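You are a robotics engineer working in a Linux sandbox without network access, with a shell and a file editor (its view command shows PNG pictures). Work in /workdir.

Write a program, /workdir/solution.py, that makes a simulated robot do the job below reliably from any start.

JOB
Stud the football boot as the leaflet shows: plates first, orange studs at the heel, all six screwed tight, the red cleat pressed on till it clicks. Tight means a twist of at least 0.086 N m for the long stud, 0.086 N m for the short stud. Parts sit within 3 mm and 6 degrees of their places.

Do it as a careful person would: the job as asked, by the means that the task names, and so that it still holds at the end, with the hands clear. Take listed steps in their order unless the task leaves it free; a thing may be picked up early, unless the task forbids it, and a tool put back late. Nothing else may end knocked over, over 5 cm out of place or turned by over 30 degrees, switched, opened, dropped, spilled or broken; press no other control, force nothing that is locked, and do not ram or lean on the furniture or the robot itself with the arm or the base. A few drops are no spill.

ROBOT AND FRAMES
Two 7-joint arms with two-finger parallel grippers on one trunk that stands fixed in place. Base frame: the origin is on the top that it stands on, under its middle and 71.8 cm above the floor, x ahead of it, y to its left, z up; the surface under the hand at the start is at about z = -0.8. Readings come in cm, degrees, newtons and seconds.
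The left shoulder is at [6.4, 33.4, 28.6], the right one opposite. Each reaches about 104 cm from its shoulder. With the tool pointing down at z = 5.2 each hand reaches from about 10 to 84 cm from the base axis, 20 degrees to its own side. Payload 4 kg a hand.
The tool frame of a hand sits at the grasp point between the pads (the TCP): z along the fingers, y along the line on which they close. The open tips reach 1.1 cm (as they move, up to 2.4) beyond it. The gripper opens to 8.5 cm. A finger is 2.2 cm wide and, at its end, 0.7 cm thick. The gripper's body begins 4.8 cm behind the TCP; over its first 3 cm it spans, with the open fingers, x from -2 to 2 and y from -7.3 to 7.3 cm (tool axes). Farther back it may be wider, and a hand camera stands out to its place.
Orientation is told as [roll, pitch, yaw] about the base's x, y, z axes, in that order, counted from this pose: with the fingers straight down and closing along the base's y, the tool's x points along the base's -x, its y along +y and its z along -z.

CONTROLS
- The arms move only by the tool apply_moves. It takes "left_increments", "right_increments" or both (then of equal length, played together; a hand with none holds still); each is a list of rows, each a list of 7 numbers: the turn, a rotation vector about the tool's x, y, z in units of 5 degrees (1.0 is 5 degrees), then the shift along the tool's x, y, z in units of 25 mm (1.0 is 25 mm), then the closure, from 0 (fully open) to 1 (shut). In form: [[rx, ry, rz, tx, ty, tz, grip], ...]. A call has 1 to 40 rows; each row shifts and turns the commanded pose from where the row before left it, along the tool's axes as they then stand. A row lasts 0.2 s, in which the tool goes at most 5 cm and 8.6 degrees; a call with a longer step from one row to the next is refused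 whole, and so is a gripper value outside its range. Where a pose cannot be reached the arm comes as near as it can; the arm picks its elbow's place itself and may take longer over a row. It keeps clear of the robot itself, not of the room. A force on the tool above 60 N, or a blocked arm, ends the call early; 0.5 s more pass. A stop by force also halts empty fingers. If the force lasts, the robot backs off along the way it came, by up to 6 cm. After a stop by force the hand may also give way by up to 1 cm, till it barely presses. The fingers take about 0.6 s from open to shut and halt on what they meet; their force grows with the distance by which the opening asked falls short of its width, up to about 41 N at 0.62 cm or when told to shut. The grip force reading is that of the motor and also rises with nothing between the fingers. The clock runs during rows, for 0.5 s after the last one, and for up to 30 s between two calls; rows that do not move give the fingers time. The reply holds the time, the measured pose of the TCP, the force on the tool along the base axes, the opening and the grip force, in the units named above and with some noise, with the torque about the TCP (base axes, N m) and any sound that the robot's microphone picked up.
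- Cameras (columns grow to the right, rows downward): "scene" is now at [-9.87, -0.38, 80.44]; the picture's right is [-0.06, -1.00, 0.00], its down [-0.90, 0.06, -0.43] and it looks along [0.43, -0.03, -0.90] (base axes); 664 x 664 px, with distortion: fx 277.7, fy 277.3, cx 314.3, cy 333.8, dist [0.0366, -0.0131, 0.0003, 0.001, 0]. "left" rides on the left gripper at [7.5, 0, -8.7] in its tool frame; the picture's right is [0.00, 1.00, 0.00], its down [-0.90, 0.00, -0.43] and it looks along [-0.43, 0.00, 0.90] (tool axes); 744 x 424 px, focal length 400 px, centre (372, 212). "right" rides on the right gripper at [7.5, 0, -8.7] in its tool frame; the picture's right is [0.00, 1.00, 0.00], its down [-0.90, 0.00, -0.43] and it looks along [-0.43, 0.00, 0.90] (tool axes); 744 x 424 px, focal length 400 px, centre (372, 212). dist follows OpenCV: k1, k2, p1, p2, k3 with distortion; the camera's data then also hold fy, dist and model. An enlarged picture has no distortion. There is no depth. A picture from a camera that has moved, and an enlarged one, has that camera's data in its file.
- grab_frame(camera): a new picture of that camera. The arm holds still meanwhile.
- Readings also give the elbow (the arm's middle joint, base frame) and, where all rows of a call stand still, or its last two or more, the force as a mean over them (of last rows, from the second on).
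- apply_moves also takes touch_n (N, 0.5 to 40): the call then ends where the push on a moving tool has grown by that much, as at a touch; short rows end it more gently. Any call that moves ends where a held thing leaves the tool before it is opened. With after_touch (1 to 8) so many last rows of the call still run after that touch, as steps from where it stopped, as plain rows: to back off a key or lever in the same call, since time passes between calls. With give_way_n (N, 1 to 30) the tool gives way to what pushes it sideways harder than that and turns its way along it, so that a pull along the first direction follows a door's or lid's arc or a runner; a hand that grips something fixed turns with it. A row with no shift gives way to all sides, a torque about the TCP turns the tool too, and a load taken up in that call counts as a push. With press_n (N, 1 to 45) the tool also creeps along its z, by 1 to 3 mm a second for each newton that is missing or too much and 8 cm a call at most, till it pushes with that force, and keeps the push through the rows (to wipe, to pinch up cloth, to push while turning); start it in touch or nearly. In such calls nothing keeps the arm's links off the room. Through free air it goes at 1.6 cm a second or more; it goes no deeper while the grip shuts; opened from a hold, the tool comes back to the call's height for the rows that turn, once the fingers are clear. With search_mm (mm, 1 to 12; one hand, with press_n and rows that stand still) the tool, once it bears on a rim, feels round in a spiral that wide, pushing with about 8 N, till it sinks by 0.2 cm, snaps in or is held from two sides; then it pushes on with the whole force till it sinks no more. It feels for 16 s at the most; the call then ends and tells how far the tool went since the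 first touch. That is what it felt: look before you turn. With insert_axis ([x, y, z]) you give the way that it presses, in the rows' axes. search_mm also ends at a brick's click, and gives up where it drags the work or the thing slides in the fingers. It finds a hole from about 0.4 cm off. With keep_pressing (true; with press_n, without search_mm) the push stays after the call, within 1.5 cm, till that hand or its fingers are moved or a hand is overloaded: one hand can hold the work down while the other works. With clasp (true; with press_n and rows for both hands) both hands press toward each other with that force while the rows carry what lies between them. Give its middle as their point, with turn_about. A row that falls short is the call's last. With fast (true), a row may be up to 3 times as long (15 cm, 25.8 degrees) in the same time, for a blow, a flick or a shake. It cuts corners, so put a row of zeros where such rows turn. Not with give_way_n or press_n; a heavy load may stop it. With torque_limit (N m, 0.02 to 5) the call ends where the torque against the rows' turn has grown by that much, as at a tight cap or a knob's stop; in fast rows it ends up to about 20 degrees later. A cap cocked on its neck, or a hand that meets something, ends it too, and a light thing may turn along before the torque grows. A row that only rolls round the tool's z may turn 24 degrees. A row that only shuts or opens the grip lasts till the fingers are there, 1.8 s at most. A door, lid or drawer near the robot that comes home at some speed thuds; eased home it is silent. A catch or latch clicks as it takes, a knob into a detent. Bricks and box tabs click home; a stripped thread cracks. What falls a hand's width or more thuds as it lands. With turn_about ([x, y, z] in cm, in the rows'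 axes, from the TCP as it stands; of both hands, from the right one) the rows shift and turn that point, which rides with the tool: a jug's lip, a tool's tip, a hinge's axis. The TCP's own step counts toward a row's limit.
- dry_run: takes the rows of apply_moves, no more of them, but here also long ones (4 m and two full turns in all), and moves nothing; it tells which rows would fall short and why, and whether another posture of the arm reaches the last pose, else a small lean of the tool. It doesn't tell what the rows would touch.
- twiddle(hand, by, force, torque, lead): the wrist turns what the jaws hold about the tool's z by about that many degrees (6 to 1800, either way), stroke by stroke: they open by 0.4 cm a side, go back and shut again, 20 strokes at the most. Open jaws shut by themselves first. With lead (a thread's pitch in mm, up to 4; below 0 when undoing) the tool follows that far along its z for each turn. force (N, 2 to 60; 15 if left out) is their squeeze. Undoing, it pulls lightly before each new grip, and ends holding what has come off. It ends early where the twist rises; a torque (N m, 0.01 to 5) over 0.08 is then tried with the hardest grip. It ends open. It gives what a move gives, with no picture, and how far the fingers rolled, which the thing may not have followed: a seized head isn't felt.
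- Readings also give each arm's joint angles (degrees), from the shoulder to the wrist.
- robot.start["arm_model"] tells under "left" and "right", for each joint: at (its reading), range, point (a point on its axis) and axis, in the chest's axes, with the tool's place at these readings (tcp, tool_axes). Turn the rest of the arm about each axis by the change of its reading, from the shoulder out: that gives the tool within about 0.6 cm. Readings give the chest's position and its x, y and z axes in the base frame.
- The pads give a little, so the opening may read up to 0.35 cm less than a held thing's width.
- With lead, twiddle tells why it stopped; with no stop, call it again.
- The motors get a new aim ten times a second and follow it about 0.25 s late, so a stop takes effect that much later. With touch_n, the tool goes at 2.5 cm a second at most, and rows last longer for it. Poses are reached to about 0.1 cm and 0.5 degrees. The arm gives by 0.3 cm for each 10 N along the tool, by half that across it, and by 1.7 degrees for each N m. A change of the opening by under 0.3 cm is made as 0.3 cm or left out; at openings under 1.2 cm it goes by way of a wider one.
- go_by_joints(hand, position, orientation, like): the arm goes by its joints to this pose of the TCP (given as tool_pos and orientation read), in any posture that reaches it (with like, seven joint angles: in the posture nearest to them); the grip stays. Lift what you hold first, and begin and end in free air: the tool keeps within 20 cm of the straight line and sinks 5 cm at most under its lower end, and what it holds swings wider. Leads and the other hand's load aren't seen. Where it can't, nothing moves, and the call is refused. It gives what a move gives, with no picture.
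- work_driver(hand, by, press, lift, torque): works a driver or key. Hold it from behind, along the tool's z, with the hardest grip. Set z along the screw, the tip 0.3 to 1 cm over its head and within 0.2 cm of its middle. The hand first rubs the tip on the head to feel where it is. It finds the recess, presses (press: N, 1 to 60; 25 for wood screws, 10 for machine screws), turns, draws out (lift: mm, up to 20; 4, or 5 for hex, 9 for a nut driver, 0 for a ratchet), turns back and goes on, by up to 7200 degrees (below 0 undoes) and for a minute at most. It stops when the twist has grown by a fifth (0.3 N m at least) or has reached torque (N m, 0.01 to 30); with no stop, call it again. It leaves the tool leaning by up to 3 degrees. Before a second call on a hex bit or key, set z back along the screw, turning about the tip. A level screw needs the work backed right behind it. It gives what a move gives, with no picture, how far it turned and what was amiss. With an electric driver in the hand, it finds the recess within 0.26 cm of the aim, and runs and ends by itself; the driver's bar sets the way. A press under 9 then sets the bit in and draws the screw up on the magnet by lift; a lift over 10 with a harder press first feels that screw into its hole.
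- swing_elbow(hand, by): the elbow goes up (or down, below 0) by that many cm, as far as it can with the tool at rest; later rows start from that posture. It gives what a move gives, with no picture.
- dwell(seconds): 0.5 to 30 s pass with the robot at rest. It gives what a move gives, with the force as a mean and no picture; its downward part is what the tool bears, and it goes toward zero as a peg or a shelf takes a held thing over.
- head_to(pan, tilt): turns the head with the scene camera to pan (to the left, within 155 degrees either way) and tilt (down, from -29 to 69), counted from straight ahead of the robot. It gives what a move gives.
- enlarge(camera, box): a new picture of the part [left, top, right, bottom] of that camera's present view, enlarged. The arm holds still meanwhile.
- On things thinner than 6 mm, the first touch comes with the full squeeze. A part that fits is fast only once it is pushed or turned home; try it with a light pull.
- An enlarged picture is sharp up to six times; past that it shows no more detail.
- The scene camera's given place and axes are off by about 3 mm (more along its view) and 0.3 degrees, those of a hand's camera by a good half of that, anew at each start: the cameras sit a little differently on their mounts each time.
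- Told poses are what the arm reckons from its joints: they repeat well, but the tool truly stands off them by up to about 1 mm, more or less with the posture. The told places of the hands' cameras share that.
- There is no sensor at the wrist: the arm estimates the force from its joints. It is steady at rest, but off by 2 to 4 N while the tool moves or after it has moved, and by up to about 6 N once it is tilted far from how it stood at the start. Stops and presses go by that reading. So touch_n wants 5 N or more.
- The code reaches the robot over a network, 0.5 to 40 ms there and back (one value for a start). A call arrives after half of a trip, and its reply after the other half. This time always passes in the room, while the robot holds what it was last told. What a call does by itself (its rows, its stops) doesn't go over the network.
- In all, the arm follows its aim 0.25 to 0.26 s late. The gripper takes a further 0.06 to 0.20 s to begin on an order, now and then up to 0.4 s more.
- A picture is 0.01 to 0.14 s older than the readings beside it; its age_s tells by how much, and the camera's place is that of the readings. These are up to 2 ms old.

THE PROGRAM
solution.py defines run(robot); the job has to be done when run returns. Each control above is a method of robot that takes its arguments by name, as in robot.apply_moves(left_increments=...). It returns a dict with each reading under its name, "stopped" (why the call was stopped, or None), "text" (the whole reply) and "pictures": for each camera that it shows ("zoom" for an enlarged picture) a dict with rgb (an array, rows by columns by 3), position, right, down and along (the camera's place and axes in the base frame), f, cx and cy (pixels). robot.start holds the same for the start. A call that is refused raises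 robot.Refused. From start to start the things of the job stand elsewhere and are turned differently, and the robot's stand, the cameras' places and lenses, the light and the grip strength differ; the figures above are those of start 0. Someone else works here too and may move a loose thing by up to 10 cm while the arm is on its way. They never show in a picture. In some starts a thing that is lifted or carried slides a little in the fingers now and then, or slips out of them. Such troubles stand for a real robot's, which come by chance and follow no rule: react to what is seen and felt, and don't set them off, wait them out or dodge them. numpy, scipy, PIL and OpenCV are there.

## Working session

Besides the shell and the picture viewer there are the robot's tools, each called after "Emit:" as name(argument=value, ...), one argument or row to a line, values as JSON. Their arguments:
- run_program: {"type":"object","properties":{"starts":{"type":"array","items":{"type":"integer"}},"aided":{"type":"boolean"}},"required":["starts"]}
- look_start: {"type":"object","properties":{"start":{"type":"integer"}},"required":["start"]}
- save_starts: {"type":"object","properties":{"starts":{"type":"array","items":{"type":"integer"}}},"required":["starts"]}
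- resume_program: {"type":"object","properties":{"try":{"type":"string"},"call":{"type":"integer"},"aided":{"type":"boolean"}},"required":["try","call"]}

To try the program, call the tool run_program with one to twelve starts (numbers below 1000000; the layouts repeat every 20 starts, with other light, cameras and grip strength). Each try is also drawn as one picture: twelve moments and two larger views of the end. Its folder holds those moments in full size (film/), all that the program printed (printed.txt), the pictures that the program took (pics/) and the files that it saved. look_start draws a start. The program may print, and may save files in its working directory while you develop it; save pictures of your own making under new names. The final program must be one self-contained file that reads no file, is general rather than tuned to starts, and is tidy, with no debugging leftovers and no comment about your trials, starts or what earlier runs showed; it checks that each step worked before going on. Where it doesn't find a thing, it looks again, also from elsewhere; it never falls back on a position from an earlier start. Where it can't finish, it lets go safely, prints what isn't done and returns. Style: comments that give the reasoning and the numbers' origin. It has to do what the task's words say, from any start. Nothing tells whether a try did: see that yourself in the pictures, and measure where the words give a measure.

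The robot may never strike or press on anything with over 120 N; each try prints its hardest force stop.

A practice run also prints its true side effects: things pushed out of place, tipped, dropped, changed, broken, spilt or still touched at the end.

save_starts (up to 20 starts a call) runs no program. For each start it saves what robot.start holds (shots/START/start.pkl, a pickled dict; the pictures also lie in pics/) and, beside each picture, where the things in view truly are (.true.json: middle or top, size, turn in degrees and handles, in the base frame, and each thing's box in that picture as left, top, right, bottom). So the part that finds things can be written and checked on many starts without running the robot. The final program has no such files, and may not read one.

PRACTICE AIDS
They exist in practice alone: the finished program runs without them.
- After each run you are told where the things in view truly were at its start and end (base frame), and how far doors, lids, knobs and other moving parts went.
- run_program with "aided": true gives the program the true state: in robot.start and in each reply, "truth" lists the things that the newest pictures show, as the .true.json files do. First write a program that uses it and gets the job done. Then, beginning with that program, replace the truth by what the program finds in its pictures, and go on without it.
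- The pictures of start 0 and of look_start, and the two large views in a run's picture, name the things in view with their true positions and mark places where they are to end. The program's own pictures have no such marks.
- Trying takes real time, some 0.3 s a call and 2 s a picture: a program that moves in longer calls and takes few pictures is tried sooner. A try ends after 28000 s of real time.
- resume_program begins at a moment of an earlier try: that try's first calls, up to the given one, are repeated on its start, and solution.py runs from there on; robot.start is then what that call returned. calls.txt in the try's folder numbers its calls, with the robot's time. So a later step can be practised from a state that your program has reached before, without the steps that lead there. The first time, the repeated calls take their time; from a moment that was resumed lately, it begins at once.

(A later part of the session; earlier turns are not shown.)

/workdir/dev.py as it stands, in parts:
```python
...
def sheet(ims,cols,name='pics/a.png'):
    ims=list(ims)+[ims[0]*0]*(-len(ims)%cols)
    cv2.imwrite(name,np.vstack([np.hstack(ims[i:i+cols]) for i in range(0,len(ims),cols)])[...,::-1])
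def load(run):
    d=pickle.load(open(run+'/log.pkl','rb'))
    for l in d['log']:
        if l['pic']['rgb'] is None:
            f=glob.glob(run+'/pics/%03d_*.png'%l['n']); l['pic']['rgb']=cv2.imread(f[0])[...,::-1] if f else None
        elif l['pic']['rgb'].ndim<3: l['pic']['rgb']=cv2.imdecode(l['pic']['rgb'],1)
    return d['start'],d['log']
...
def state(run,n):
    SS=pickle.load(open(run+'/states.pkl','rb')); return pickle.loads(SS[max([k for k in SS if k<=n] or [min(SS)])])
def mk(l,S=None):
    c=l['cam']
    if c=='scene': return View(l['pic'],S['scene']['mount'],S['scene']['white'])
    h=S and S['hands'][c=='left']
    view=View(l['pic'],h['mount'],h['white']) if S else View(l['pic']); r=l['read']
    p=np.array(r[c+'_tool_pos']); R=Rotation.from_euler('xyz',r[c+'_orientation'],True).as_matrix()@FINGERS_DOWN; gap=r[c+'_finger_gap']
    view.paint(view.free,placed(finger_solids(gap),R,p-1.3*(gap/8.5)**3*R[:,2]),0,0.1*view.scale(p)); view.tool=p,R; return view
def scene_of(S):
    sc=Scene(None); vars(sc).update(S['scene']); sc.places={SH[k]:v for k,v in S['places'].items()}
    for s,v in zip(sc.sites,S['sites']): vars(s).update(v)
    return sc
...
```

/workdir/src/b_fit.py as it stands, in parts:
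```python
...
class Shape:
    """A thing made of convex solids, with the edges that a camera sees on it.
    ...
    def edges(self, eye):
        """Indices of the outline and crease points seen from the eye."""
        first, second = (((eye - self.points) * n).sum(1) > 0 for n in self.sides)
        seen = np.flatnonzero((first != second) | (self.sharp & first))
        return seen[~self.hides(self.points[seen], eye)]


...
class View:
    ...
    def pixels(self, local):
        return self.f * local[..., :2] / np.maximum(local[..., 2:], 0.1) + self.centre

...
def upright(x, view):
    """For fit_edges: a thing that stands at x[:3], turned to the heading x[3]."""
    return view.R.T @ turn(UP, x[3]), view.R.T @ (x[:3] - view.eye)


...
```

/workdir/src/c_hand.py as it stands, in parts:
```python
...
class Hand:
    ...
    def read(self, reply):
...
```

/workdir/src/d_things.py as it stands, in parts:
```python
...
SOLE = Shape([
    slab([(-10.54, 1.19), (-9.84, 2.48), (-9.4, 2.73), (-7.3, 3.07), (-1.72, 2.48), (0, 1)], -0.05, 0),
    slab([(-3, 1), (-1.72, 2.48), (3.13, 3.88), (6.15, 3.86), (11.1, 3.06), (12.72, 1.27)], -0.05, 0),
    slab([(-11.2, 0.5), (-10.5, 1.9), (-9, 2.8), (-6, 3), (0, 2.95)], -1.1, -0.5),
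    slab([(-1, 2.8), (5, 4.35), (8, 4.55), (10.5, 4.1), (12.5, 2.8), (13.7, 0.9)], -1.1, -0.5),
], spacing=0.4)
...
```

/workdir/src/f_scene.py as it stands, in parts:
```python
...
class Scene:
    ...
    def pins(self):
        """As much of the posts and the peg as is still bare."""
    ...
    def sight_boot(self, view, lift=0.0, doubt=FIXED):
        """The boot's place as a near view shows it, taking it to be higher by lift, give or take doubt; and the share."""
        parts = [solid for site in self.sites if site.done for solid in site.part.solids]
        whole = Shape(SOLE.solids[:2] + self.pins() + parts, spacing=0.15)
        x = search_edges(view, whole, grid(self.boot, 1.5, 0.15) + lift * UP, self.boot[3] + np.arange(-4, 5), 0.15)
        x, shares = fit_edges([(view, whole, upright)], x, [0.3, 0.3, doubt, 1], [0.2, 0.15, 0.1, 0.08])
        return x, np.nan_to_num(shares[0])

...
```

Emit:
run_program(
  starts=[219,211,118,205,201,203,206,209],
  aided=true,
)

```text
start 219: the program ran to its end; ended at 614 s after 324 calls; force stops 0; side effects: none; picture: runs/032_start219/film.png
truly, at the start (base frame, cm): football boot middle [25.3, 6.0, 7.8], turned -88.0 degrees; black stud plate middle [29.1, 25.1, 2.3], turned -94.0 degrees; blue stud plate middle [34.6, 32.8, 2.3], turned -94.0 degrees; green stud plate middle [24.6, 33.4, 2.3], turned -94.0 degrees; long stud middle [21.2, -28.6, 0.6], turned 16.0 degrees; long stud middle [39.8, -10.5, 0.6], turned 99.0 degrees; short stud middle [22.8, -23.5, 1.3], turned 121.0 degrees; short stud middle [36.8, -30.0, 0.5], turned 66.0 degrees; short stud middle [26.6, -12.0, 1.3], turned -9.0 degrees; short stud middle [31.4, -22.1, 1.3], turned 51.0 degrees; centre cleat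 middle [41.0, -16.0, 0.7], turned -96.0 degrees; football boot leaflet middle [51.5, -17.4, 13.0], turned -90.0 degrees; boot stud board middle [28.7, -18.0, 0.2], turned -90.0 degrees; sticker middle [36.4, 9.5, -0.2], turned -80.0 degrees; right insole middle [62.1, 20.7, 0.4], turned 6.0 degrees; left insole middle [61.7, 21.7, 0.0], turned 8.0 degrees
truly, at the end (base frame, cm): football boot middle [25.3, 5.9, 7.8], turned -89.0 degrees; black stud plate middle [25.0, 14.8, 15.3], turned -90.0 degrees; blue stud plate middle [33.9, 14.8, 1.3], turned -92.0 degrees; green stud plate middle [25.6, -2.9, 15.3], turned 92.0 degrees; long stud middle [21.2, -28.6, 0.6], turned 16.0 degrees; long stud middle [39.8, -10.5, 0.6], turned 99.0 degrees; short stud middle [22.8, -23.5, 1.3], turned 121.0 degrees; short stud middle [36.8, -30.0, 0.5], turned 66.0 degrees; short stud middle [26.6, -12.0, 1.3], turned -9.0 degrees; short stud middle [31.4, -22.1, 1.3], turned 51.0 degrees; centre cleat middle [41.0, -16.0, 0.7], turned -96.0 degrees; lamp head middle [68.0, 49.0, 34.1], turned to 0.1 degrees (shut 0.0, open 30.0); lamp switch middle [73.0, 51.1, 41.4], turned to 60.0 degrees (shut 0.0, open 60.0)
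truly, parts that move: lamp head turns from 0 (shut) to 30 (open) degrees: 0.1 at the start, 0.1 to 0.1 on the way, 0.1 at the end; lamp switch turns from 0 (shut) to 60 (open) degrees: 60 at the start, 60 to 60 on the way, 60 at the end; right desk drawer slides from 0 (shut) to 260 (open) mm: 0 at the start, 0 to 0 on the way, 0 at the end; left desk drawer slides from 0 (shut) to 260 (open) mm: 0 at the start, 0 to 0 on the way, 0 at the end
T: green  slipped  ;T:  cannot get at green ;T: blue  slipped  ;T: left hand cannot reach [47.1 -0.7 48. ];T: left hand cannot reach [47.1 -0.7 48. ];T: left hand cannot reach [47.  -0.7 48. ];T: left hand cannot reach [47.1 -0.7 48. ];T: black  slipped  ;T: left hand cannot reach [47.  -0.7 48. ];T: left hand cannot reach [47.  -0.7 48. ];T: left hand cannot reach [47.  -0.7 48. ];T: left hand cannot reach [47.  -0.7 48. ];T: left hand cannot reach [47.  -0.7 48. ];Not done: the blue plate (the left hand cannot reach [47.  -0.7 48. ]).
clock 611.8 real 806 cpu 77

start 211: the program ran to its end; ended at 744 s after 370 calls; force stops 0; side effects: none; picture: runs/032_start211/film.png
truly, at the start (base frame, cm): football boot middle [26.0, 7.2, 7.1], turned -97.0 degrees; black stud plate middle [29.4, 26.5, 1.6], turned -91.0 degrees; blue stud plate middle [34.6, 34.4, 1.6], turned -91.0 degrees; green stud plate middle [24.6, 34.6, 1.6], turned -91.0 degrees; long stud middle [19.4, -30.8, -0.2], turned -74.0 degrees; long stud middle [39.9, -10.5, -0.2], turned -88.0 degrees; short stud middle [22.2, -17.3, 0.6], turned -91.0 degrees; short stud middle [36.5, -22.6, 0.6], turned -48.0 degrees; short stud middle [21.4, -13.8, 0.6], turned 16.0 degrees; short stud middle [28.4, -20.6, 0.6], turned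 168.0 degrees; centre cleat middle [33.2, -16.3, 0.6], turned 87.0 degrees; football boot leaflet middle [51.3, -17.2, 12.3], turned -93.0 degrees; sticker middle [36.6, 9.8, -1.0], turned -82.0 degrees; boot stud board middle [28.2, -17.5, -0.6], turned -91.0 degrees; stud plate board middle [29.5, 30.5, 0.0], turned -91.0 degrees
truly, at the end (base frame, cm): football boot middle [26.0, 7.2, 7.1], turned -97.0 degrees; black stud plate middle [27.6, 20.7, -0.4], turned -84.0 degrees; blue stud plate middle [35.5, 19.4, -0.4], turned -94.0 degrees; green stud plate middle [36.4, 14.6, -0.4], turned 5.0 degrees; long stud middle [19.4, -30.8, -0.2], turned -74.0 degrees; long stud middle [39.9, -10.5, -0.2], turned -88.0 degrees; short stud middle [22.2, -17.3, 0.6], turned -91.0 degrees; short stud middle [36.5, -22.6, 0.6], turned -48.0 degrees; short stud middle [21.4, -13.8, 0.6], turned 16.0 degrees; short stud middle [28.4, -20.6, 0.6], turned 168.0 degrees; centre cleat middle [33.2, -16.3, 0.6], turned 87.0 degrees; lamp head middle [69.2, 48.4, 33.4], turned to 0.1 degrees (shut 0.0, open 30.0); lamp switch middle [74.3, 50.4, 40.7], turned to 60.0 degrees (shut 0.0, open 60.0)
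truly, parts that move: lamp head turns from 0 (shut) to 30 (open) degrees: 0.1 at the start, 0.1 to 0.1 on the way, 0.1 at the end; lamp switch turns from 0 (shut) to 60 (open) degrees: 60 at the start, 60 to 60 on the way, 60 at the end; left desk drawer slides from 0 (shut) to 260 (open) mm: 0 at the start, 0 to 0 on the way, 0 at the end; right desk drawer slides from 0 (shut) to 260 (open) mm: 0 at the start, 0 to 0 on the way, 0 at the end
T: green  slipped  ;T: left hand cannot reach [48.3  0.5 48. ];T: left hand cannot reach [48.2  0.5 48. ];T: left hand cannot reach [48.2  0.5 48. ];T: left hand cannot reach [48.2  0.5 48. ];T: blue  slipped  ;T: left hand cannot reach [48.3  0.5 48. ];T: left hand cannot reach [48.2  0.5 48. ];T: left hand cannot reach [48.2  0.5 48. ];T: left hand cannot reach [48.3  0.5 48. ];T: black  slipped  ;T:  cannot get at black ;T: left hand cannot reach [37.6 -9.1 48. ];T:  cannot get at black ;T:  cannot get at black ;T: left hand cannot reach [48.3  0.5 48. ];T: left hand cannot reach [48.2  0.5 48. ];T: left hand cannot reach [48.2  0.5 48. ];T: left hand cannot reach [48.3  0.5 48. ];T: left hand cannot reach [48.3  0.5 48. ];T: left hand cannot reach [48.2  0.5 48. ];T: left hand cannot reach [48.2  0.5 48. ];T: left hand cannot reach [48.2  0.5 48. ];T: left hand cannot reach [48.2  0.5 48. ];T: left hand cannot reach [48.3  0.5 48. ];T:  cannot get at black ;T:  cannot get at black ;T:  cannot get at black ;T:  cannot get at black ;T:  cannot get at black ;Not done: the green plate (the left hand cannot reach [48.3  0.5 48. ]).
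Not done: the blue plate (the left hand cannot reach [48.3  0.5 48. ]).
Not done: the black plate (the fingers cannot get at the black plate).
clock 743.5 real 973 cpu 171

start 118: the program ran to its end; ended at 818 s after 415 calls; force stops 0; side effects: none; picture: runs/032_start118/film.png
truly, at the start (base frame, cm): football boot middle [26.3, 7.1, 7.3], turned -90.0 degrees; black stud plate middle [29.4, 25.6, 1.8], turned -92.0 degrees; blue stud plate middle [34.7, 33.4, 1.8], turned -92.0 degrees; green stud plate middle [24.7, 33.7, 1.8], turned -92.0 degrees; long stud middle [23.7, -27.5, 1.0], turned 2.0 degrees; long stud middle [34.2, -12.6, 1.0], turned -92.0 degrees; short stud middle [21.9, -21.7, 0.8], turned 174.0 degrees; short stud middle [37.3, -27.8, 0.8], turned -21.0 degrees; short stud middle [22.2, -12.2, 0.8], turned -92.0 degrees; short stud middle [27.9, -14.0, 0.8], turned 153.0 degrees; centre cleat middle [38.8, -19.2, 0.5], turned 169.0 degrees; football boot leaflet middle [50.8, -18.6, 12.5], turned -92.0 degrees; boot stud board middle [28.0, -18.4, -0.4], turned -92.0 degrees; sticker middle [36.6, 8.8, -0.8], turned -82.0 degrees; stud plate board middle [29.6, 29.6, 0.2], turned -92.0 degrees
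truly, at the end (base frame, cm): football boot middle [26.3, 7.1, 7.3], turned -90.0 degrees; black stud plate middle [35.2, 20.1, 0.5], turned 87.0 degrees; blue stud plate middle [26.3, 3.9, 14.8], turned -90.0 degrees; green stud plate middle [26.3, -1.7, 14.8], turned -90.0 degrees; long stud middle [23.7, -27.5, 1.0], turned 2.0 degrees; long stud middle [34.2, -12.6, 1.0], turned -92.0 degrees; short stud middle [21.9, -21.7, 0.8], turned 174.0 degrees; short stud middle [37.3, -27.8, 0.8], turned -21.0 degrees; short stud middle [22.2, -12.2, 0.8], turned -92.0 degrees; short stud middle [27.9, -14.0, 0.8], turned 153.0 degrees; centre cleat middle [38.8, -19.2, 0.5], turned 169.0 degrees; lamp head middle [69.4, 47.2, 33.6], turned to 0.1 degrees (shut 0.0, open 30.0); lamp switch middle [74.6, 49.2, 40.9], turned to 60.0 degrees (shut 0.0, open 60.0)
truly, parts that move: lamp head turns from 0 (shut) to 30 (open) degrees: 0.1 at the start, 0.1 to 0.1 on the way, 0.1 at the end; lamp switch turns from 0 (shut) to 60 (open) degrees: 60 at the start, 60 to 60 on the way, 60 at the end; left desk drawer slides from 0 (shut) to 260 (open) mm: 0 at the start, 0 to 0 on the way, 0 at the end; right desk drawer slides from 0 (shut) to 260 (open) mm: 0 at the start, 0 to 0 on the way, 0 at the end
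T: green  slipped  ;T: green  did not go on;T: boot's posts are not to be made out;T: blue  slipped  ;T: left hand cannot reach [48.4  0.5 48. ];T: left hand cannot reach [48.5  0.5 48. ];T: left hand cannot reach [48.4  0.5 48. ];T: left hand cannot reach [48.5  0.5 48. ];T: left hand cannot reach [48.4  0.5 48. ];T: left hand cannot reach [48.4  0.5 48. ];T: left hand cannot reach [48.5  0.5 48. ];T: left hand cannot reach [48.4  0.5 48. ];T: left hand cannot reach [48.5  0.5 48. ];T: left hand cannot reach [48.5  0.5 48. ];Not done: the black plate (the left hand cannot reach [48.5  0.5 48. ]).
clock 814.8 real 996 cpu 100

start 205: the program ran to its end; ended at 692 s after 361 calls; force stops 0; side effects: none; picture: runs/032_start205/film.png
truly, at the start (base frame, cm): football boot middle [24.2, -0.2, 8.0], turned -100.0 degrees; black stud plate middle [28.3, 18.5, 2.5], turned -94.0 degrees; blue stud plate middle [33.9, 26.1, 2.5], turned -94.0 degrees; green stud plate middle [24.0, 26.9, 2.5], turned -94.0 degrees; long stud middle [22.8, -32.4, 1.7], turned 171.0 degrees; long stud middle [37.3, -24.0, 0.8], turned -93.0 degrees; short stud middle [17.3, -28.5, 1.5], turned -79.0 degrees; short stud middle [32.3, -33.4, 1.5], turned 119.0 degrees; short stud middle [19.5, -18.9, 1.5], turned -94.0 degrees; short stud middle [26.3, -30.7, 1.5], turned 93.0 degrees; centre cleat middle [34.8, -28.3, 1.5], turned -36.0 degrees; football boot leaflet middle [47.8, -26.6, 13.2], turned -94.0 degrees; boot stud board middle [25.1, -25.4, 0.3], turned -94.0 degrees
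truly, at the end (base frame, cm): football boot middle [24.2, -0.2, 8.0], turned -100.0 degrees; black stud plate middle [25.8, 8.4, 15.5], turned -100.0 degrees; blue stud plate middle [23.6, -3.2, 15.5], turned -100.0 degrees; green stud plate middle [25.0, 12.5, 0.5], turned -100.0 degrees; long stud middle [22.8, -32.4, 1.7], turned 171.0 degrees; long stud middle [37.3, -24.0, 0.8], turned -93.0 degrees; short stud middle [17.3, -28.5, 1.5], turned -79.0 degrees; short stud middle [32.3, -33.4, 1.5], turned 119.0 degrees; short stud middle [19.5, -18.9, 1.5], turned -94.0 degrees; short stud middle [26.3, -30.7, 1.5], turned 93.0 degrees; centre cleat middle [34.8, -28.3, 1.5], turned -36.0 degrees; lamp head middle [69.2, 38.4, 34.3], turned to 0.1 degrees (shut 0.0, open 30.0)
truly, parts that move: lamp head turns from 0 (shut) to 30 (open) degrees: 0.1 at the start, 0.1 to 0.1 on the way, 0.1 at the end; right desk drawer slides from 0 (shut) to 260 (open) mm: 0 at the start, 0 to 0 on the way, 0 at the end; lamp switch turns from 0 (shut) to 60 (open) degrees: 60 at the start, 60 to 60 on the way, 60 at the end; left desk drawer slides from 0 (shut) to 260 (open) mm: 0 at the start, 0 to 0 on the way, 0 at the end
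T: right hand cannot reach [24.  26.8 48. ];T: green  slipped  ;T:  cannot get at green ;T:  cannot get at green ;T:  cannot get at green ;T: blue  slipped  ;T: black  slipped  ;T:  cannot get at green ;T:  cannot get at green ;T:  cannot get at green ;T:  cannot get at green ;T:  cannot get at green ;Not done: the green plate (the fingers cannot get at the green plate).
clock 691.9 real 870 cpu 111

start 201: the program ran to its end; ended at 719 s after 359 calls; force stops 0; side effects: none; picture: runs/032_start201/film.png
truly, at the start (base frame, cm): football boot middle [23.5, 3.2, 8.0], turned -85.0 degrees; black stud plate middle [26.3, 21.7, 2.5], turned -88.0 degrees; blue stud plate middle [31.1, 29.9, 2.5], turned -88.0 degrees; green stud plate middle [21.1, 29.5, 2.5], turned -88.0 degrees; long stud middle [27.6, -34.8, 0.9], turned -16.0 degrees; long stud middle [34.1, -14.6, 1.7], turned -85.0 degrees; short stud middle [23.0, -18.9, 1.5], turned -18.0 degrees; short stud middle [38.5, -31.6, 0.7], turned 170.0 degrees; short stud middle [25.4, -13.6, 1.5], turned 153.0 degrees; short stud middle [28.6, -21.1, 1.5], turned -85.0 degrees; centre cleat middle [33.5, -23.3, 1.5], turned -170.0 degrees; football boot leaflet middle [51.6, -24.3, 13.2], turned -87.0 degrees; sticker middle [34.0, 7.0, -0.1], turned -76.0 degrees; boot stud board middle [28.6, -21.1, 0.3], turned -85.0 degrees; right insole middle [58.7, 20.3, 0.5], turned 11.0 degrees; left insole middle [58.1, 21.1, 0.1], turned 13.0 degrees
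truly, at the end (base frame, cm): football boot middle [23.5, 3.1, 8.0], turned -85.0 degrees; black stud plate middle [26.3, 16.3, 0.5], turned 73.0 degrees; blue stud plate middle [23.9, -0.1, 15.5], turned -85.0 degrees; green stud plate middle [22.2, 14.6, 1.3], turned -85.0 degrees; long stud middle [27.6, -34.8, 0.9], turned -16.0 degrees; long stud middle [34.1, -14.6, 1.7], turned -85.0 degrees; short stud middle [23.0, -18.9, 1.5], turned -18.0 degrees; short stud middle [38.5, -31.6, 0.7], turned 170.0 degrees; short stud middle [25.4, -13.6, 1.5], turned 153.0 degrees; short stud middle [28.6, -21.1, 1.5], turned -85.0 degrees; centre cleat middle [33.5, -23.3, 1.5], turned -170.0 degrees; lamp head middle [62.1, 48.9, 34.3], turned to 0.1 degrees (shut 0.0, open 30.0); lamp switch middle [67.0, 51.5, 41.6], turned to 60.0 degrees (shut 0.0, open 60.0)
truly, parts that move: lamp head turns from 0 (shut) to 30 (open) degrees: 0.1 at the start, 0.1 to 0.1 on the way, 0.1 at the end; lamp switch turns from 0 (shut) to 60 (open) degrees: 60 at the start, 60 to 60 on the way, 60 at the end; right desk drawer slides from 0 (shut) to 260 (open) mm: 0 at the start, 0 to 0 on the way, 0 at the end; left desk drawer slides from 0 (shut) to 260 (open) mm: 0 at the start, 0 to 0 on the way, 0 at the end
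T: green  slipped  ;T:  cannot get at green ;T:  cannot get at green ;T:  cannot get at green ;T:  cannot get at green ;T: blue  slipped  ;T: black  slipped  ;T: left hand cannot reach [44.4 -4.2 48. ];T: left hand cannot reach [44.4 -4.2 48. ];T: left hand cannot reach [44.4 -4.2 48. ];T: left hand cannot reach [44.4 -4.2 48. ];T: left hand cannot reach [44.4 -4.2 48. ];T: left hand cannot reach [44.4 -4.2 48. ];T: left hand cannot reach [44.4 -4.2 48. ];T: left hand cannot reach [44.4 -4.2 48. ];T: left hand cannot reach [44.4 -4.2 48. ];T: left hand cannot reach [44.4 -4.2 48. ];T: left hand cannot reach [44.4 -4.2 48. ];T: left hand cannot reach [44.4 -4.2 48. ];T: left hand cannot reach [44.4 -4.2 48. ];T: left hand cannot reach [44.4 -4.2 48. ];Not done: the green plate (the left hand cannot reach [44.4 -4.2 48. ]).
Not done: the black plate (the left hand cannot reach [44.4 -4.2 48. ]).
clock 719.0 real 921 cpu 113

start 203: the program ran to its end; ended at 916 s after 465 calls; force stops 0; side effects: none; picture: runs/032_start203/film.png
truly, at the start (base frame, cm): football boot middle [20.4, 4.6, 7.6], turned -92.0 degrees; black stud plate middle [23.4, 22.9, 2.1], turned -88.0 degrees; blue stud plate middle [28.2, 31.0, 2.1], turned -88.0 degrees; green stud plate middle [18.2, 30.7, 2.1], turned -88.0 degrees; long stud middle [21.6, -30.5, 1.3], turned 52.0 degrees; long stud middle [30.6, -14.9, 1.3], turned -88.0 degrees; short stud middle [23.2, -25.3, 1.1], turned 136.0 degrees; short stud middle [30.3, -30.2, 1.1], turned -159.0 degrees; short stud middle [21.5, -14.7, 1.1], turned -14.0 degrees; short stud middle [26.1, -20.2, 1.1], turned -146.0 degrees; centre cleat middle [33.8, -20.5, 1.1], turned -77.0 degrees; football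 boot leaflet middle [47.4, -18.1, 12.8], turned -90.0 degrees; right insole middle [57.0, 18.6, 0.1], turned 8.0 degrees; left insole middle [56.5, 19.5, -0.3], turned 10.0 degrees; insole ball middle [66.0, 20.1, 0.1], turned to -0.0 degrees (shut -50.0, open 65.0); insole ball middle [65.5, 20.9, -0.3], turned to -0.0 degrees (shut -50.0, open 65.0)
truly, at the end (base frame, cm): football boot middle [20.4, 4.6, 7.6], turned -92.0 degrees; black stud plate middle [29.3, 8.8, 0.1], turned 31.0 degrees; blue stud plate middle [20.2, 1.4, 15.1], turned 88.0 degrees; green stud plate middle [20.0, -4.3, 15.1], turned -93.0 degrees; long stud middle [21.6, -30.5, 1.3], turned 52.0 degrees; long stud middle [30.6, -14.9, 1.3], turned -88.0 degrees; short stud middle [23.2, -25.3, 1.1], turned 136.0 degrees; short stud middle [30.3, -30.2, 1.1], turned -159.0 degrees; short stud middle [21.5, -14.7, 1.1], turned -14.0 degrees; short stud middle [26.1, -20.2, 1.1], turned -146.0 degrees; centre cleat middle [33.8, -20.5, 1.1], turned -77.0 degrees; lamp head middle [61.9, 47.0, 33.9], turned to 0.1 degrees (shut 0.0, open 30.0); lamp switch middle [67.0, 49.3, 41.2], turned to 60.0 degrees (shut 0.0, open 60.0)
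truly, parts that move: insole ball turns from -50 (shut) to 65 (open) degrees: -0 at the start, -0 to -0 on the way, -0 at the end; insole ball turns from -50 (shut) to 65 (open) degrees: -0 at the start, -0 to -0 on the way, -0 at the end; lamp head turns from 0 (shut) to 30 (open) degrees: 0.1 at the start, 0.1 to 0.1 on the way, 0.1 at the end; lamp switch turns from 0 (shut) to 60 (open) degrees: 60 at the start, 60 to 60 on the way, 60 at the end; left desk drawer slides from 0 (shut) to 260 (open) mm: 0 at the start, 0 to 0 on the way, 0 at the end; right desk drawer slides from 0 (shut) to 260 (open) mm: 0 at the start, 0 to 0 on the way, 0 at the end; insole ball turns from -50 (shut) to 65 (open) degrees: -0 at the start, -0 to -0 on the way, -0 at the end
T: green  slipped  ;T:  cannot get at green ;T: right hand cannot reach [21.9 26.  48. ];T: right hand cannot reach [21.7 26.  48. ];T:  cannot get at green ;T:  missed blue ;T: blue  slipped  ;T: black  slipped  ;T: left hand cannot reach [41.3 -3.3 48. ];T: left hand cannot reach [41.3 -3.3 48. ];T: left hand cannot reach [41.3 -3.4 48. ];T: left hand cannot reach [41.3 -3.4 48. ];T: left hand cannot reach [41.3 -3.3 48. ];T: left hand cannot reach [41.3 -3.3 48. ];T: left hand cannot reach [41.3 -3.3 48. ];T: left hand cannot reach [41.3 -3.3 48. ];T: left hand cannot reach [41.3 -3.3 48. ];Not done: the black plate (the left hand cannot reach [41.3 -3.3 48. ]).
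clock 915.8 real 1121 cpu 130

start 206: the program ran to its end; ended at 767 s after 378 calls; force stops 0; side effects: none; picture: runs/032_start206/film.png
truly, at the start (base frame, cm): football boot middle [26.5, 1.2, 8.0], turned -85.0 degrees; black stud plate middle [27.0, 20.0, 2.5], turned -79.0 degrees; blue stud plate middle [30.4, 28.7, 2.5], turned -79.0 degrees; green stud plate middle [20.6, 26.9, 2.5], turned -79.0 degrees; long stud middle [31.1, -38.5, 0.9], turned 141.0 degrees; long stud middle [43.1, -18.0, 0.7], turned 85.0 degrees; short stud middle [25.5, -23.2, 1.5], turned -83.0 degrees; short stud middle [37.0, -26.0, 1.5], turned 43.0 degrees; short stud middle [29.4, -18.8, 1.5], turned -7.0 degrees; short stud middle [32.1, -24.6, 1.5], turned 77.0 degrees; centre cleat middle [37.4, -21.8, 1.5], turned -83.0 degrees; football boot leaflet middle [54.5, -20.0, 13.2], turned -82.0 degrees; right insole middle [60.3, 19.8, 0.5], turned 13.0 degrees; left insole middle [59.7, 20.6, 0.1], turned 15.0 degrees; boot stud board middle [31.5, -22.5, 0.3], turned -83.0 degrees; insole ball middle [69.1, 22.0, 0.5], turned to -0.0 degrees (shut -50.0, open 65.0)
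truly, at the end (base frame, cm): football boot middle [26.5, 1.2, 8.0], turned -85.0 degrees; black stud plate middle [28.7, 14.8, 0.5], turned -75.0 degrees; blue stud plate middle [26.7, -2.0, 15.5], turned -85.0 degrees; green stud plate middle [27.2, -7.6, 15.5], turned 96.0 degrees; long stud middle [31.1, -38.5, 0.9], turned 141.0 degrees; long stud middle [43.1, -18.0, 0.7], turned 85.0 degrees; short stud middle [25.5, -23.2, 1.5], turned -83.0 degrees; short stud middle [37.0, -26.0, 1.5], turned 43.0 degrees; short stud middle [29.4, -18.8, 1.5], turned -7.0 degrees; short stud middle [32.1, -24.6, 1.5], turned 77.0 degrees; centre cleat middle [37.4, -21.8, 1.5], turned -83.0 degrees; lamp head middle [62.8, 48.5, 34.3], turned to 0.1 degrees (shut 0.0, open 30.0); lamp switch middle [67.6, 51.2, 41.6], turned to 60.0 degrees (shut 0.0, open 60.0)
truly, parts that move: insole ball turns from -50 (shut) to 65 (open) degrees: -0 at the start, -0 to -0 on the way, -0 at the end; lamp head turns from 0 (shut) to 30 (open) degrees: 0.1 at the start, 0.1 to 0.1 on the way, 0.1 at the end; lamp switch turns from 0 (shut) to 60 (open) degrees: 60 at the start, 60 to 60 on the way, 60 at the end; right desk drawer slides from 0 (shut) to 260 (open) mm: 0 at the start, 0 to 0 on the way, 0 at the end; left desk drawer slides from 0 (shut) to 260 (open) mm: 0 at the start, 0 to 0 on the way, 0 at the end
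T: green  slipped  ;T: blue  slipped  ;T: black  slipped  ;T: left hand cannot reach [47.5 -6.1 48. ];T: left hand cannot reach [47.5 -6.1 48. ];T: left hand cannot reach [47.5 -6.1 48. ];T: left hand cannot reach [47.5 -6.1 48. ];T: left hand cannot reach [47.5 -6.1 48. ];T: left hand cannot reach [47.5 -6.1 48. ];T: left hand cannot reach [47.5 -6.1 48. ];T: left hand cannot reach [47.5 -6.1 48. ];T: left hand cannot reach [47.5 -6.1 48. ];Not done: the black plate (the left hand cannot reach [47.5 -6.1 48. ]).
clock 767.1 real 1007 cpu 103

start 209: the program ran to its end; ended at 664 s after 344 calls; force stops 0; side effects: none; picture: runs/032_start209/film.png
truly, at the start (base frame, cm): football boot middle [30.5, -0.7, 7.1], turned -90.0 degrees; black stud plate middle [34.0, 18.5, 1.6], turned -93.0 degrees; blue stud plate middle [39.4, 26.2, 1.6], turned -93.0 degrees; green stud plate middle [29.4, 26.7, 1.6], turned -93.0 degrees; long stud middle [25.2, -31.1, 0.9], turned -93.0 degrees; long stud middle [39.7, -20.3, 0.9], turned 25.0 degrees; short stud middle [25.5, -25.1, 0.6], turned -93.0 degrees; short stud middle [35.8, -33.2, 0.6], turned 56.0 degrees; short stud middle [25.1, -16.9, 0.6], turned -130.0 degrees; short stud middle [31.5, -25.5, 0.6], turned -93.0 degrees; centre cleat middle [40.8, -30.1, 0.7], turned 65.0 degrees; football boot leaflet middle [54.0, -30.4, 12.3], turned -95.0 degrees; right insole middle [67.1, 11.3, -0.3], turned 3.0 degrees; left insole middle [66.6, 12.2, -0.7], turned 5.0 degrees; yellow toothbrush middle [56.7, 23.9, -0.2], turned -3.0 degrees; insole ball middle [76.1, 12.0, -0.3], turned to -0.0 degrees (shut -50.0, open 65.0)
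truly, at the end (base frame, cm): football boot middle [30.5, -0.7, 7.1], turned -90.0 degrees; black stud plate middle [30.5, 8.1, 14.6], turned -91.0 degrees; blue stud plate middle [40.3, 0.0, -0.4], turned -98.0 degrees; green stud plate middle [43.5, 2.5, -0.3], turned 172.0 degrees; long stud middle [25.2, -31.1, 0.9], turned -93.0 degrees; long stud middle [39.7, -20.3, 0.9], turned 25.0 degrees; short stud middle [25.5, -25.1, 0.6], turned -93.0 degrees; short stud middle [35.8, -33.2, 0.6], turned 56.0 degrees; short stud middle [25.1, -16.9, 0.6], turned -130.0 degrees; short stud middle [31.5, -25.5, 0.6], turned -93.0 degrees; centre cleat middle [40.8, -30.1, 0.7], turned 65.0 degrees
truly, parts that move: insole ball turns from -50 (shut) to 65 (open) degrees: -0 at the start, -0 to -0 on the way, -0 at the end; lamp head turns from 0 (shut) to 30 (open) degrees: 0.1 at the start, 0.1 to 0.1 on the way, 0.1 at the end; right desk drawer slides from 0 (shut) to 260 (open) mm: 0 at the start, 0 to 0 on the way, 0 at the end; left desk drawer slides from 0 (shut) to 260 (open) mm: 0 at the start, 0 to 0 on the way, 0 at the end; lamp switch turns from 0 (shut) to 60 (open) degrees: 60 at the start, 60 to 60 on the way, 60 at the end
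T: green  slipped  ;T:  cannot get at green ;T:  cannot get at green ;T: left hand cannot reach [38.  -7.9 48. ];T: left hand cannot reach [38.  -7.9 48. ];T: blue  slipped  ;T: left hand cannot reach [52.1 -8.  48. ];T: left hand cannot reach [52.1 -8.  48. ];T: left hand cannot reach [52.1 -8.  48. ];T: left hand cannot reach [52.1 -8.  48. ];T: black  slipped  ;T: left hand cannot reach [38.  -8.3 48. ];T: left hand cannot reach [38.  -8.3 48. ];T: left hand cannot reach [38.  -8.3 48. ];T: left hand cannot reach [38.  -8.4 48. ];T: left hand cannot reach [38.  -8.4 48. ];T: left hand cannot reach [52.1 -8.  48. ];T: left hand cannot reach [52.1 -8.  48. ];T: left hand cannot reach [52.1 -8.  48. ];T: left hand cannot reach [52.1 -8.  48. ];T: left hand cannot reach [52.1 -8.  48. ];Not done: the green plate (the left hand cannot reach [38.  -8.4 48. ]).
Not done: the blue plate (the left hand cannot reach [52.1 -8.  48. ]).
clock 657.8 real 868 cpu 112
```

```bash
cd /workdir && for k in 219 205 203; do grep -E "^[0-9]+ \S+ apply . [0-9]+  \[[-0-9.]+,[-0-9.]+,4[78]\.[0-9]+\]" runs/032_start$k/trace.txt | awk '{n=$1; split($6,a,","); y=a[2]+0; if (pn==n-1 && (y<60&&y>-60)) printf "%s %s %s %s; ",n,$4,$6,$7; pn=n}'; echo; done; for k in 219 211 118 205 201 203 206 209; do echo == $k; grep -E "^[0-9]+ \S+ (drag|TROUBLE the fingers|TROUBLE the boot|TROUBLE.*not go)" runs/032_start$k/notes.txt | cut -d' ' -f1,3- | sed 's/TROUBLE the fingers cannot get at the/no/; s/ plate//' | cut -c1-110 | tr '\n' ';'; echo; done
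```

```text
1 r [39.69,-23.26,47.98] [0.0,-0.2,0.0]; 6 l [45.54,6.41,47.91] [0.0,0.0,0.0]; 
1 r [37.36,-45.01,47.99] [0.0,-0.1,0.0]; 
1 r [52.27,-39.57,48.01] [-0.1,-0.1,0.1]; 40 l [27.41,5.53,48.05] [0.0,-0.1,177.3]; 226 l [42.69,13.91,47.93] [0.0,0.0,-100.1]; 
== 219
101 no green;
== 211
219 no black;238 drag left [28.71 22.04 2.17] [-0.17 -0.3 -0.94] [0. 0. 1.] [7. 0. 0.];247 no black;259 no black;310 no black;320 no black;337 no black;347 drag left [28.68 22.05 2.17] [-0.17 -0.3 -0.94] [0. 0. 1.] [7. 0. 0.];357 no black;368 no black;
== 118
123 TROUBLE the green did not go on;175 TROUBLE the boot's posts are not to be made out;
== 205
118 no green;131 no green;141 no green;318 no green;328 no green;338 no green;349 no green;359 no green;
== 201
95 no green;104 drag left [24.96 17.61 3.86] [-0.32 -0.56 -0.77] [0.18 0.32 1. ] [6.89 1.22 0. ];110 no green;121 drag left [24.95 17.65 3.85] [-0.32 -0.56 -0.77] [0.18 0.32 1. ] [6.89 1.22 0. ];127 no green;138 drag left [25.04 17.68 3.86] [-0.32 -0.56 -0.77] [0.18 0.32 1. ] [6.89 1.22 0. ];144 no green;
== 203
114 no green;143 drag left [23.33 26.59 3.43] [-0.32 -0.12 -0.94] [0. 0. 1.] [6.89 1.22 0. ];152 no green;212 TROUBLE the fingers missed the blue;
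== 206

== 209
106 no green;116 drag left [35.89 20.57 4.26] [ 0. 0. -1.] [0. 0. 1.] [ 6.06 -3.5 0. ];125 no green;
```

```bash
cd /workdir && f(){ awk -v a=$2 -v b=$3 '$1>=a&&$1<=b' runs/032_start$1/trace.txt | sed -E "s/ T [-0-9.]+ g [-0-9. ]+q \[[^]]*\]//; s/\{'touch_n': ([0-9]+)\}/t\1/; s/ apply//" | cut -c1-${4:-150}; echo; }; f 211 241 247; f 201 105 110 260; f 203 147 152; f 209 120 125; grep -E "^(1[6-7][0-9]) " runs/032_start118/notes.txt | cut -c1-170
```

```text
241 482.2 l 5  [28.67,22.07,21.93] [-0.2,-20.0,-119.9] F [-1.7,-0.6,1.0] footb [26.0,7.2,7.1] y-97.0 t0 
242 490.3 l 38 t15 [28.74,22.08,3.65] [-0.1,-19.9,-119.9] F [-1.0,0.5,1.2] black [27.9,20.6,-0.4] y-85.0 t0 
243 494.3 l 34 t5 [28.8,22.09,2.48] [-0.2,-20.0,-119.8] F [-0.8,0.1,2.1] black [27.9,20.6,-0.4] y-85.0 t0 ['touch']
244 495.9 l 30 t5 [28.79,22.09,2.45] [-0.2,-20.0,-119.9] F [-0.9,0.0,2.2] black [27.8,20.6,-0.4] y-84.0 t0 ['touch']
245 496.8 l 2  [28.82,22.1,2.42] [-0.2,-20.0,-119.9] F [-0.6,-0.4,7.2] black [27.8,20.6,-0.4] y-84.0 t0 
246 503.3 l 30 t14 [35.75,22.1,2.22] [-0.2,-19.9,-119.9] F [-1.2,-0.3,1.0] blue  [35.0,19.5,-0.4] y-93.0 t0 
247 504.9 l 5  [35.73,22.13,5.25] [-0.1,-19.9,-119.9] F [-0.3,-0.9,1.5] blue  [35.0,19.5,-0.4] y-93.0 t0 

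105 224.0 l 2  [27.46,25.83,32.98] [0.2,-0.2,-120.2] F [1.4,-0.7,-0.9] black [26.3,21.7,2.5] y-88.0 t0 
106 230.2 l 28  [28.34,23.31,32.98] [0.0,40.2,60.1] F [-1.1,-1.0,-0.1] black [26.3,21.7,2.5] y-88.0 t0 
107 231.7 l 5  [28.26,23.37,21.97] [0.1,40.3,60.2] F [-0.8,0.3,-0.5] black [26.3,21.7,2.5] y-88.0 t0 
108 239.6 l 37 t15 [25.22,18.11,5.36] [0.0,40.2,60.1] F [0.4,-0.1,-0.2] black [26.3,21.7,2.5] y-88.0 t0 
109 247.3 l 36 t5 [24.77,17.29,2.79] [0.0,40.2,60.1] F [-0.8,-1.0,0.1] green [22.2,15.0,1.3] y-85.0 t80 
110 248.8 l 5  [25.28,18.25,5.85] [0.0,40.1,60.1] F [-0.4,0.2,-1.4] black [26.3,21.7,2.5] y-88.0 t0 

147 306.3 l 36 t15 [23.31,26.62,4.94] [-0.2,-20.1,-160.2] F [-0.7,-0.4,0.1] stud  [23.3,26.9,0.5] y-88.0 t0 
148 311.2 l 34 t5 [23.31,26.64,3.49] [-0.2,-20.0,-160.2] F [-0.9,-0.8,1.6] stud  [23.3,26.9,0.5] y-88.0 t0 ['touch']
149 312.8 l 25 t5 [23.3,26.64,3.49] [-0.2,-20.0,-160.2] F [-1.0,-0.8,1.9] stud  [23.3,26.9,0.5] y-88.0 t0 ['touch']
150 313.7 l 2  [23.32,26.65,3.46] [-0.2,-20.2,-160.2] F [-2.0,-0.9,6.8] stud  [23.3,26.9,0.5] y-88.0 t0 
151 320.0 l 29 t14 [30.27,27.87,3.32] [-0.2,-20.0,-160.1] F [-1.8,1.0,4.1] green [27.9,27.2,0.9] y-91.0 t0 
152 321.6 l 5  [30.29,27.82,6.25] [-0.1,-20.0,-160.2] F [-0.6,-0.5,-0.6] green [27.9,27.2,0.9] y-91.0 t0 

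120 271.5 l 34 t15 [35.92,20.54,5.71] [-0.1,-0.1,-0.1] F [-0.1,1.4,-1.1] green [35.8,22.3,0.6] y-175.0 t164 
121 277.2 l 34 t5 [35.92,20.56,4.01] [-0.1,-0.1,-0.1] F [0.1,2.0,0.3] green [35.8,22.3,0.5] y-176.0 t165 ['touch']
122 278.7 l 18 t5 [35.92,20.57,4.01] [-0.1,-0.1,-0.1] F [0.3,1.9,0.6] green [35.8,22.3,0.5] y-176.0 t165 ['touch']
123 279.6 l 2  [35.93,20.56,3.99] [-0.1,-0.1,-0.1] F [-0.3,2.1,4.1] green [35.8,22.3,0.5] y-176.0 t165 
124 286.0 l 29 t14 [41.94,17.1,3.77] [-0.1,-0.1,-0.1] F [-0.1,0.2,-0.5] black [37.0,16.8,1.3] y-93.0 t18 
125 287.3 l 4  [42.01,17.07,6.82] [-0.1,-0.2,-0.1] F [1.1,0.1,-1.0] black [37.0,16.8,1.3] y-93.0 t18 

160 341s TEXT ['right hand out of reach, approached as far as the arm can: row 1']
162 345s in hand [0.02 0.01 0.01] [26.47 -1.77 18.51] 0.89 0.8 green [26.5, -1.8, 18.6] y-89.0 t0
162 345s pin [ 26.59 7.43 14.1 276.83] [ 0.23 -0.83 0. 6.24] [0. 0. 0. 0.] 0.43
165 350s find 674 [ 26.48 8.23 14.1 268.66] 0.7
168 355s in hand [ 0.01 -0.01 0.01] [26.18 -1.69 18.55] 0.9 0.8 green [26.2, -1.7, 18.6] y-91.0 t0
168 355s pin [ 26.74 8.03 14.1 275.67] [ 0.26 -0.2 -0. 7.01] [ 0. -0. 0. 0.] 0.52
170 356s in hand [0. 0.02 0.01] [27.72 -1.87 18.52] 0.89 0.8 green [27.7, -1.9, 18.6] y-84.0 t0
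170 356s pin [ 27.02 7.82 14.1 276.92] [ 0.28 -0.21 0. 1.25] [0. 0. 0. 0.] 0.52
172 358s in hand [ 0. -0. 0.01] [28.26 -2.11 18.58] 0.9 0.8 green [28.3, -2.1, 18.7] y-83.0 t0
172 358s pin [ 27.25 8.01 14.1 276.86] [ 0.23 0.19 0. -0.06] [0.01 0. 0. 0.01] 0.42
175 364s find 674 [ 27.05 8.32 14.1 273.05] 0.54
175 364s TROUBLE the boot's posts are not to be made out
```

```bash
cd /workdir && grep -E "^(9[0-9]|1[0-5][0-9]|18[0-9]|19[0-9]|20[0-9]) " runs/032_start118/notes.txt | grep -E "pin|find 674|grasp|TROU" | cut -c1-130; cat > t51.py <<'E'
exec(open('dev.py').read())
run='runs/032_start118'; st,L=load(run); ims=[]
for n in map(int,sys.argv[1:]):
    l=[l for l in L if l['n']==n][0]; S=state(run,60); sc=scene_of(S); v=mk(l,S)
    im=v.rgb.copy(); whole=Shape(SOLE.solids[:2]+sc.pins(),spacing=0.15)
    x,share=sc.sight_boot(v); print(sc.boot,x,share)
    for xx,c in((sc.boot,(0,255,0)),(x,(255,0,0))):
        R,t=upright(xx,v)
        for p in v.pixels(whole.points[whole.edges(-R.T@t)]@R.T+t): cv2.circle(im,np.round(p).astype(int).tolist(),1,c,-1)
    ims.append(cv2.resize(im,None,fx=.7,fy=.7,interpolation=cv2.INTER_AREA))
sheet(ims,2)
E
python t51.py $(grep -E "enlarge .* hover" runs/032_start118/trace.txt | head -4 | cut -d' ' -f1)
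```

```text
93 201s grasp right [26.79 31.02 3.01] [ 0.01 0.17 -0.98] [0.08 0.98 0.17] 11.65 1.8 {'lean': 10, 'rest': 0, 'set_lean': 0, 'direc
112 242s pin [ 26.62 8.2 14.1 277.02] [ 0.3 -0.06 -0. 6.41] [ 0.02 -0. 0. 0.02] 0.53
114 244s pin [ 27.06 7.96 14.1 276.61] [ 0.44 -0.24 0. -0.4 ] [0. 0. 0. 0.] 0.52
123 259s TROUBLE the green plate did not go on
137 295s find 674 [ 26.36 8.26 14.1 270.59] 0.83
143 304s grasp right [27.19 31.01 2.92] [ 0.01 0.17 -0.98] [0.08 0.98 0.17] 11.47 1.8 {'lean': 10, 'rest': 0, 'set_lean': 0, 'dire
189 400s find 674 [ 26.36 8.27 14.1 270.57] 0.83
195 408s grasp left [27.34 31.49 2.95] [-0.03 -0.34 -0.94] [-0.08 -0.94 0.34] 11.53 1.8 {'lean': 20, 'rest': 0, 'set_lean': 0, 'di
[ 26.331   8.245  14.19  270.128] [ 26.776   9.002  14.19  275.53 ] 0.3130367998818398
[ 26.331   8.245  14.19  270.128] [ 27.707   9.152  14.19  271.156] 0.21956382091736815
[ 26.331   8.245  14.19  270.128] [ 26.774   8.959  14.19  275.523] 0.3031120112101235
[ 26.331   8.245  14.19  270.128] [ 26.555   8.013  14.19  276.972] 0.4454985089347499
```

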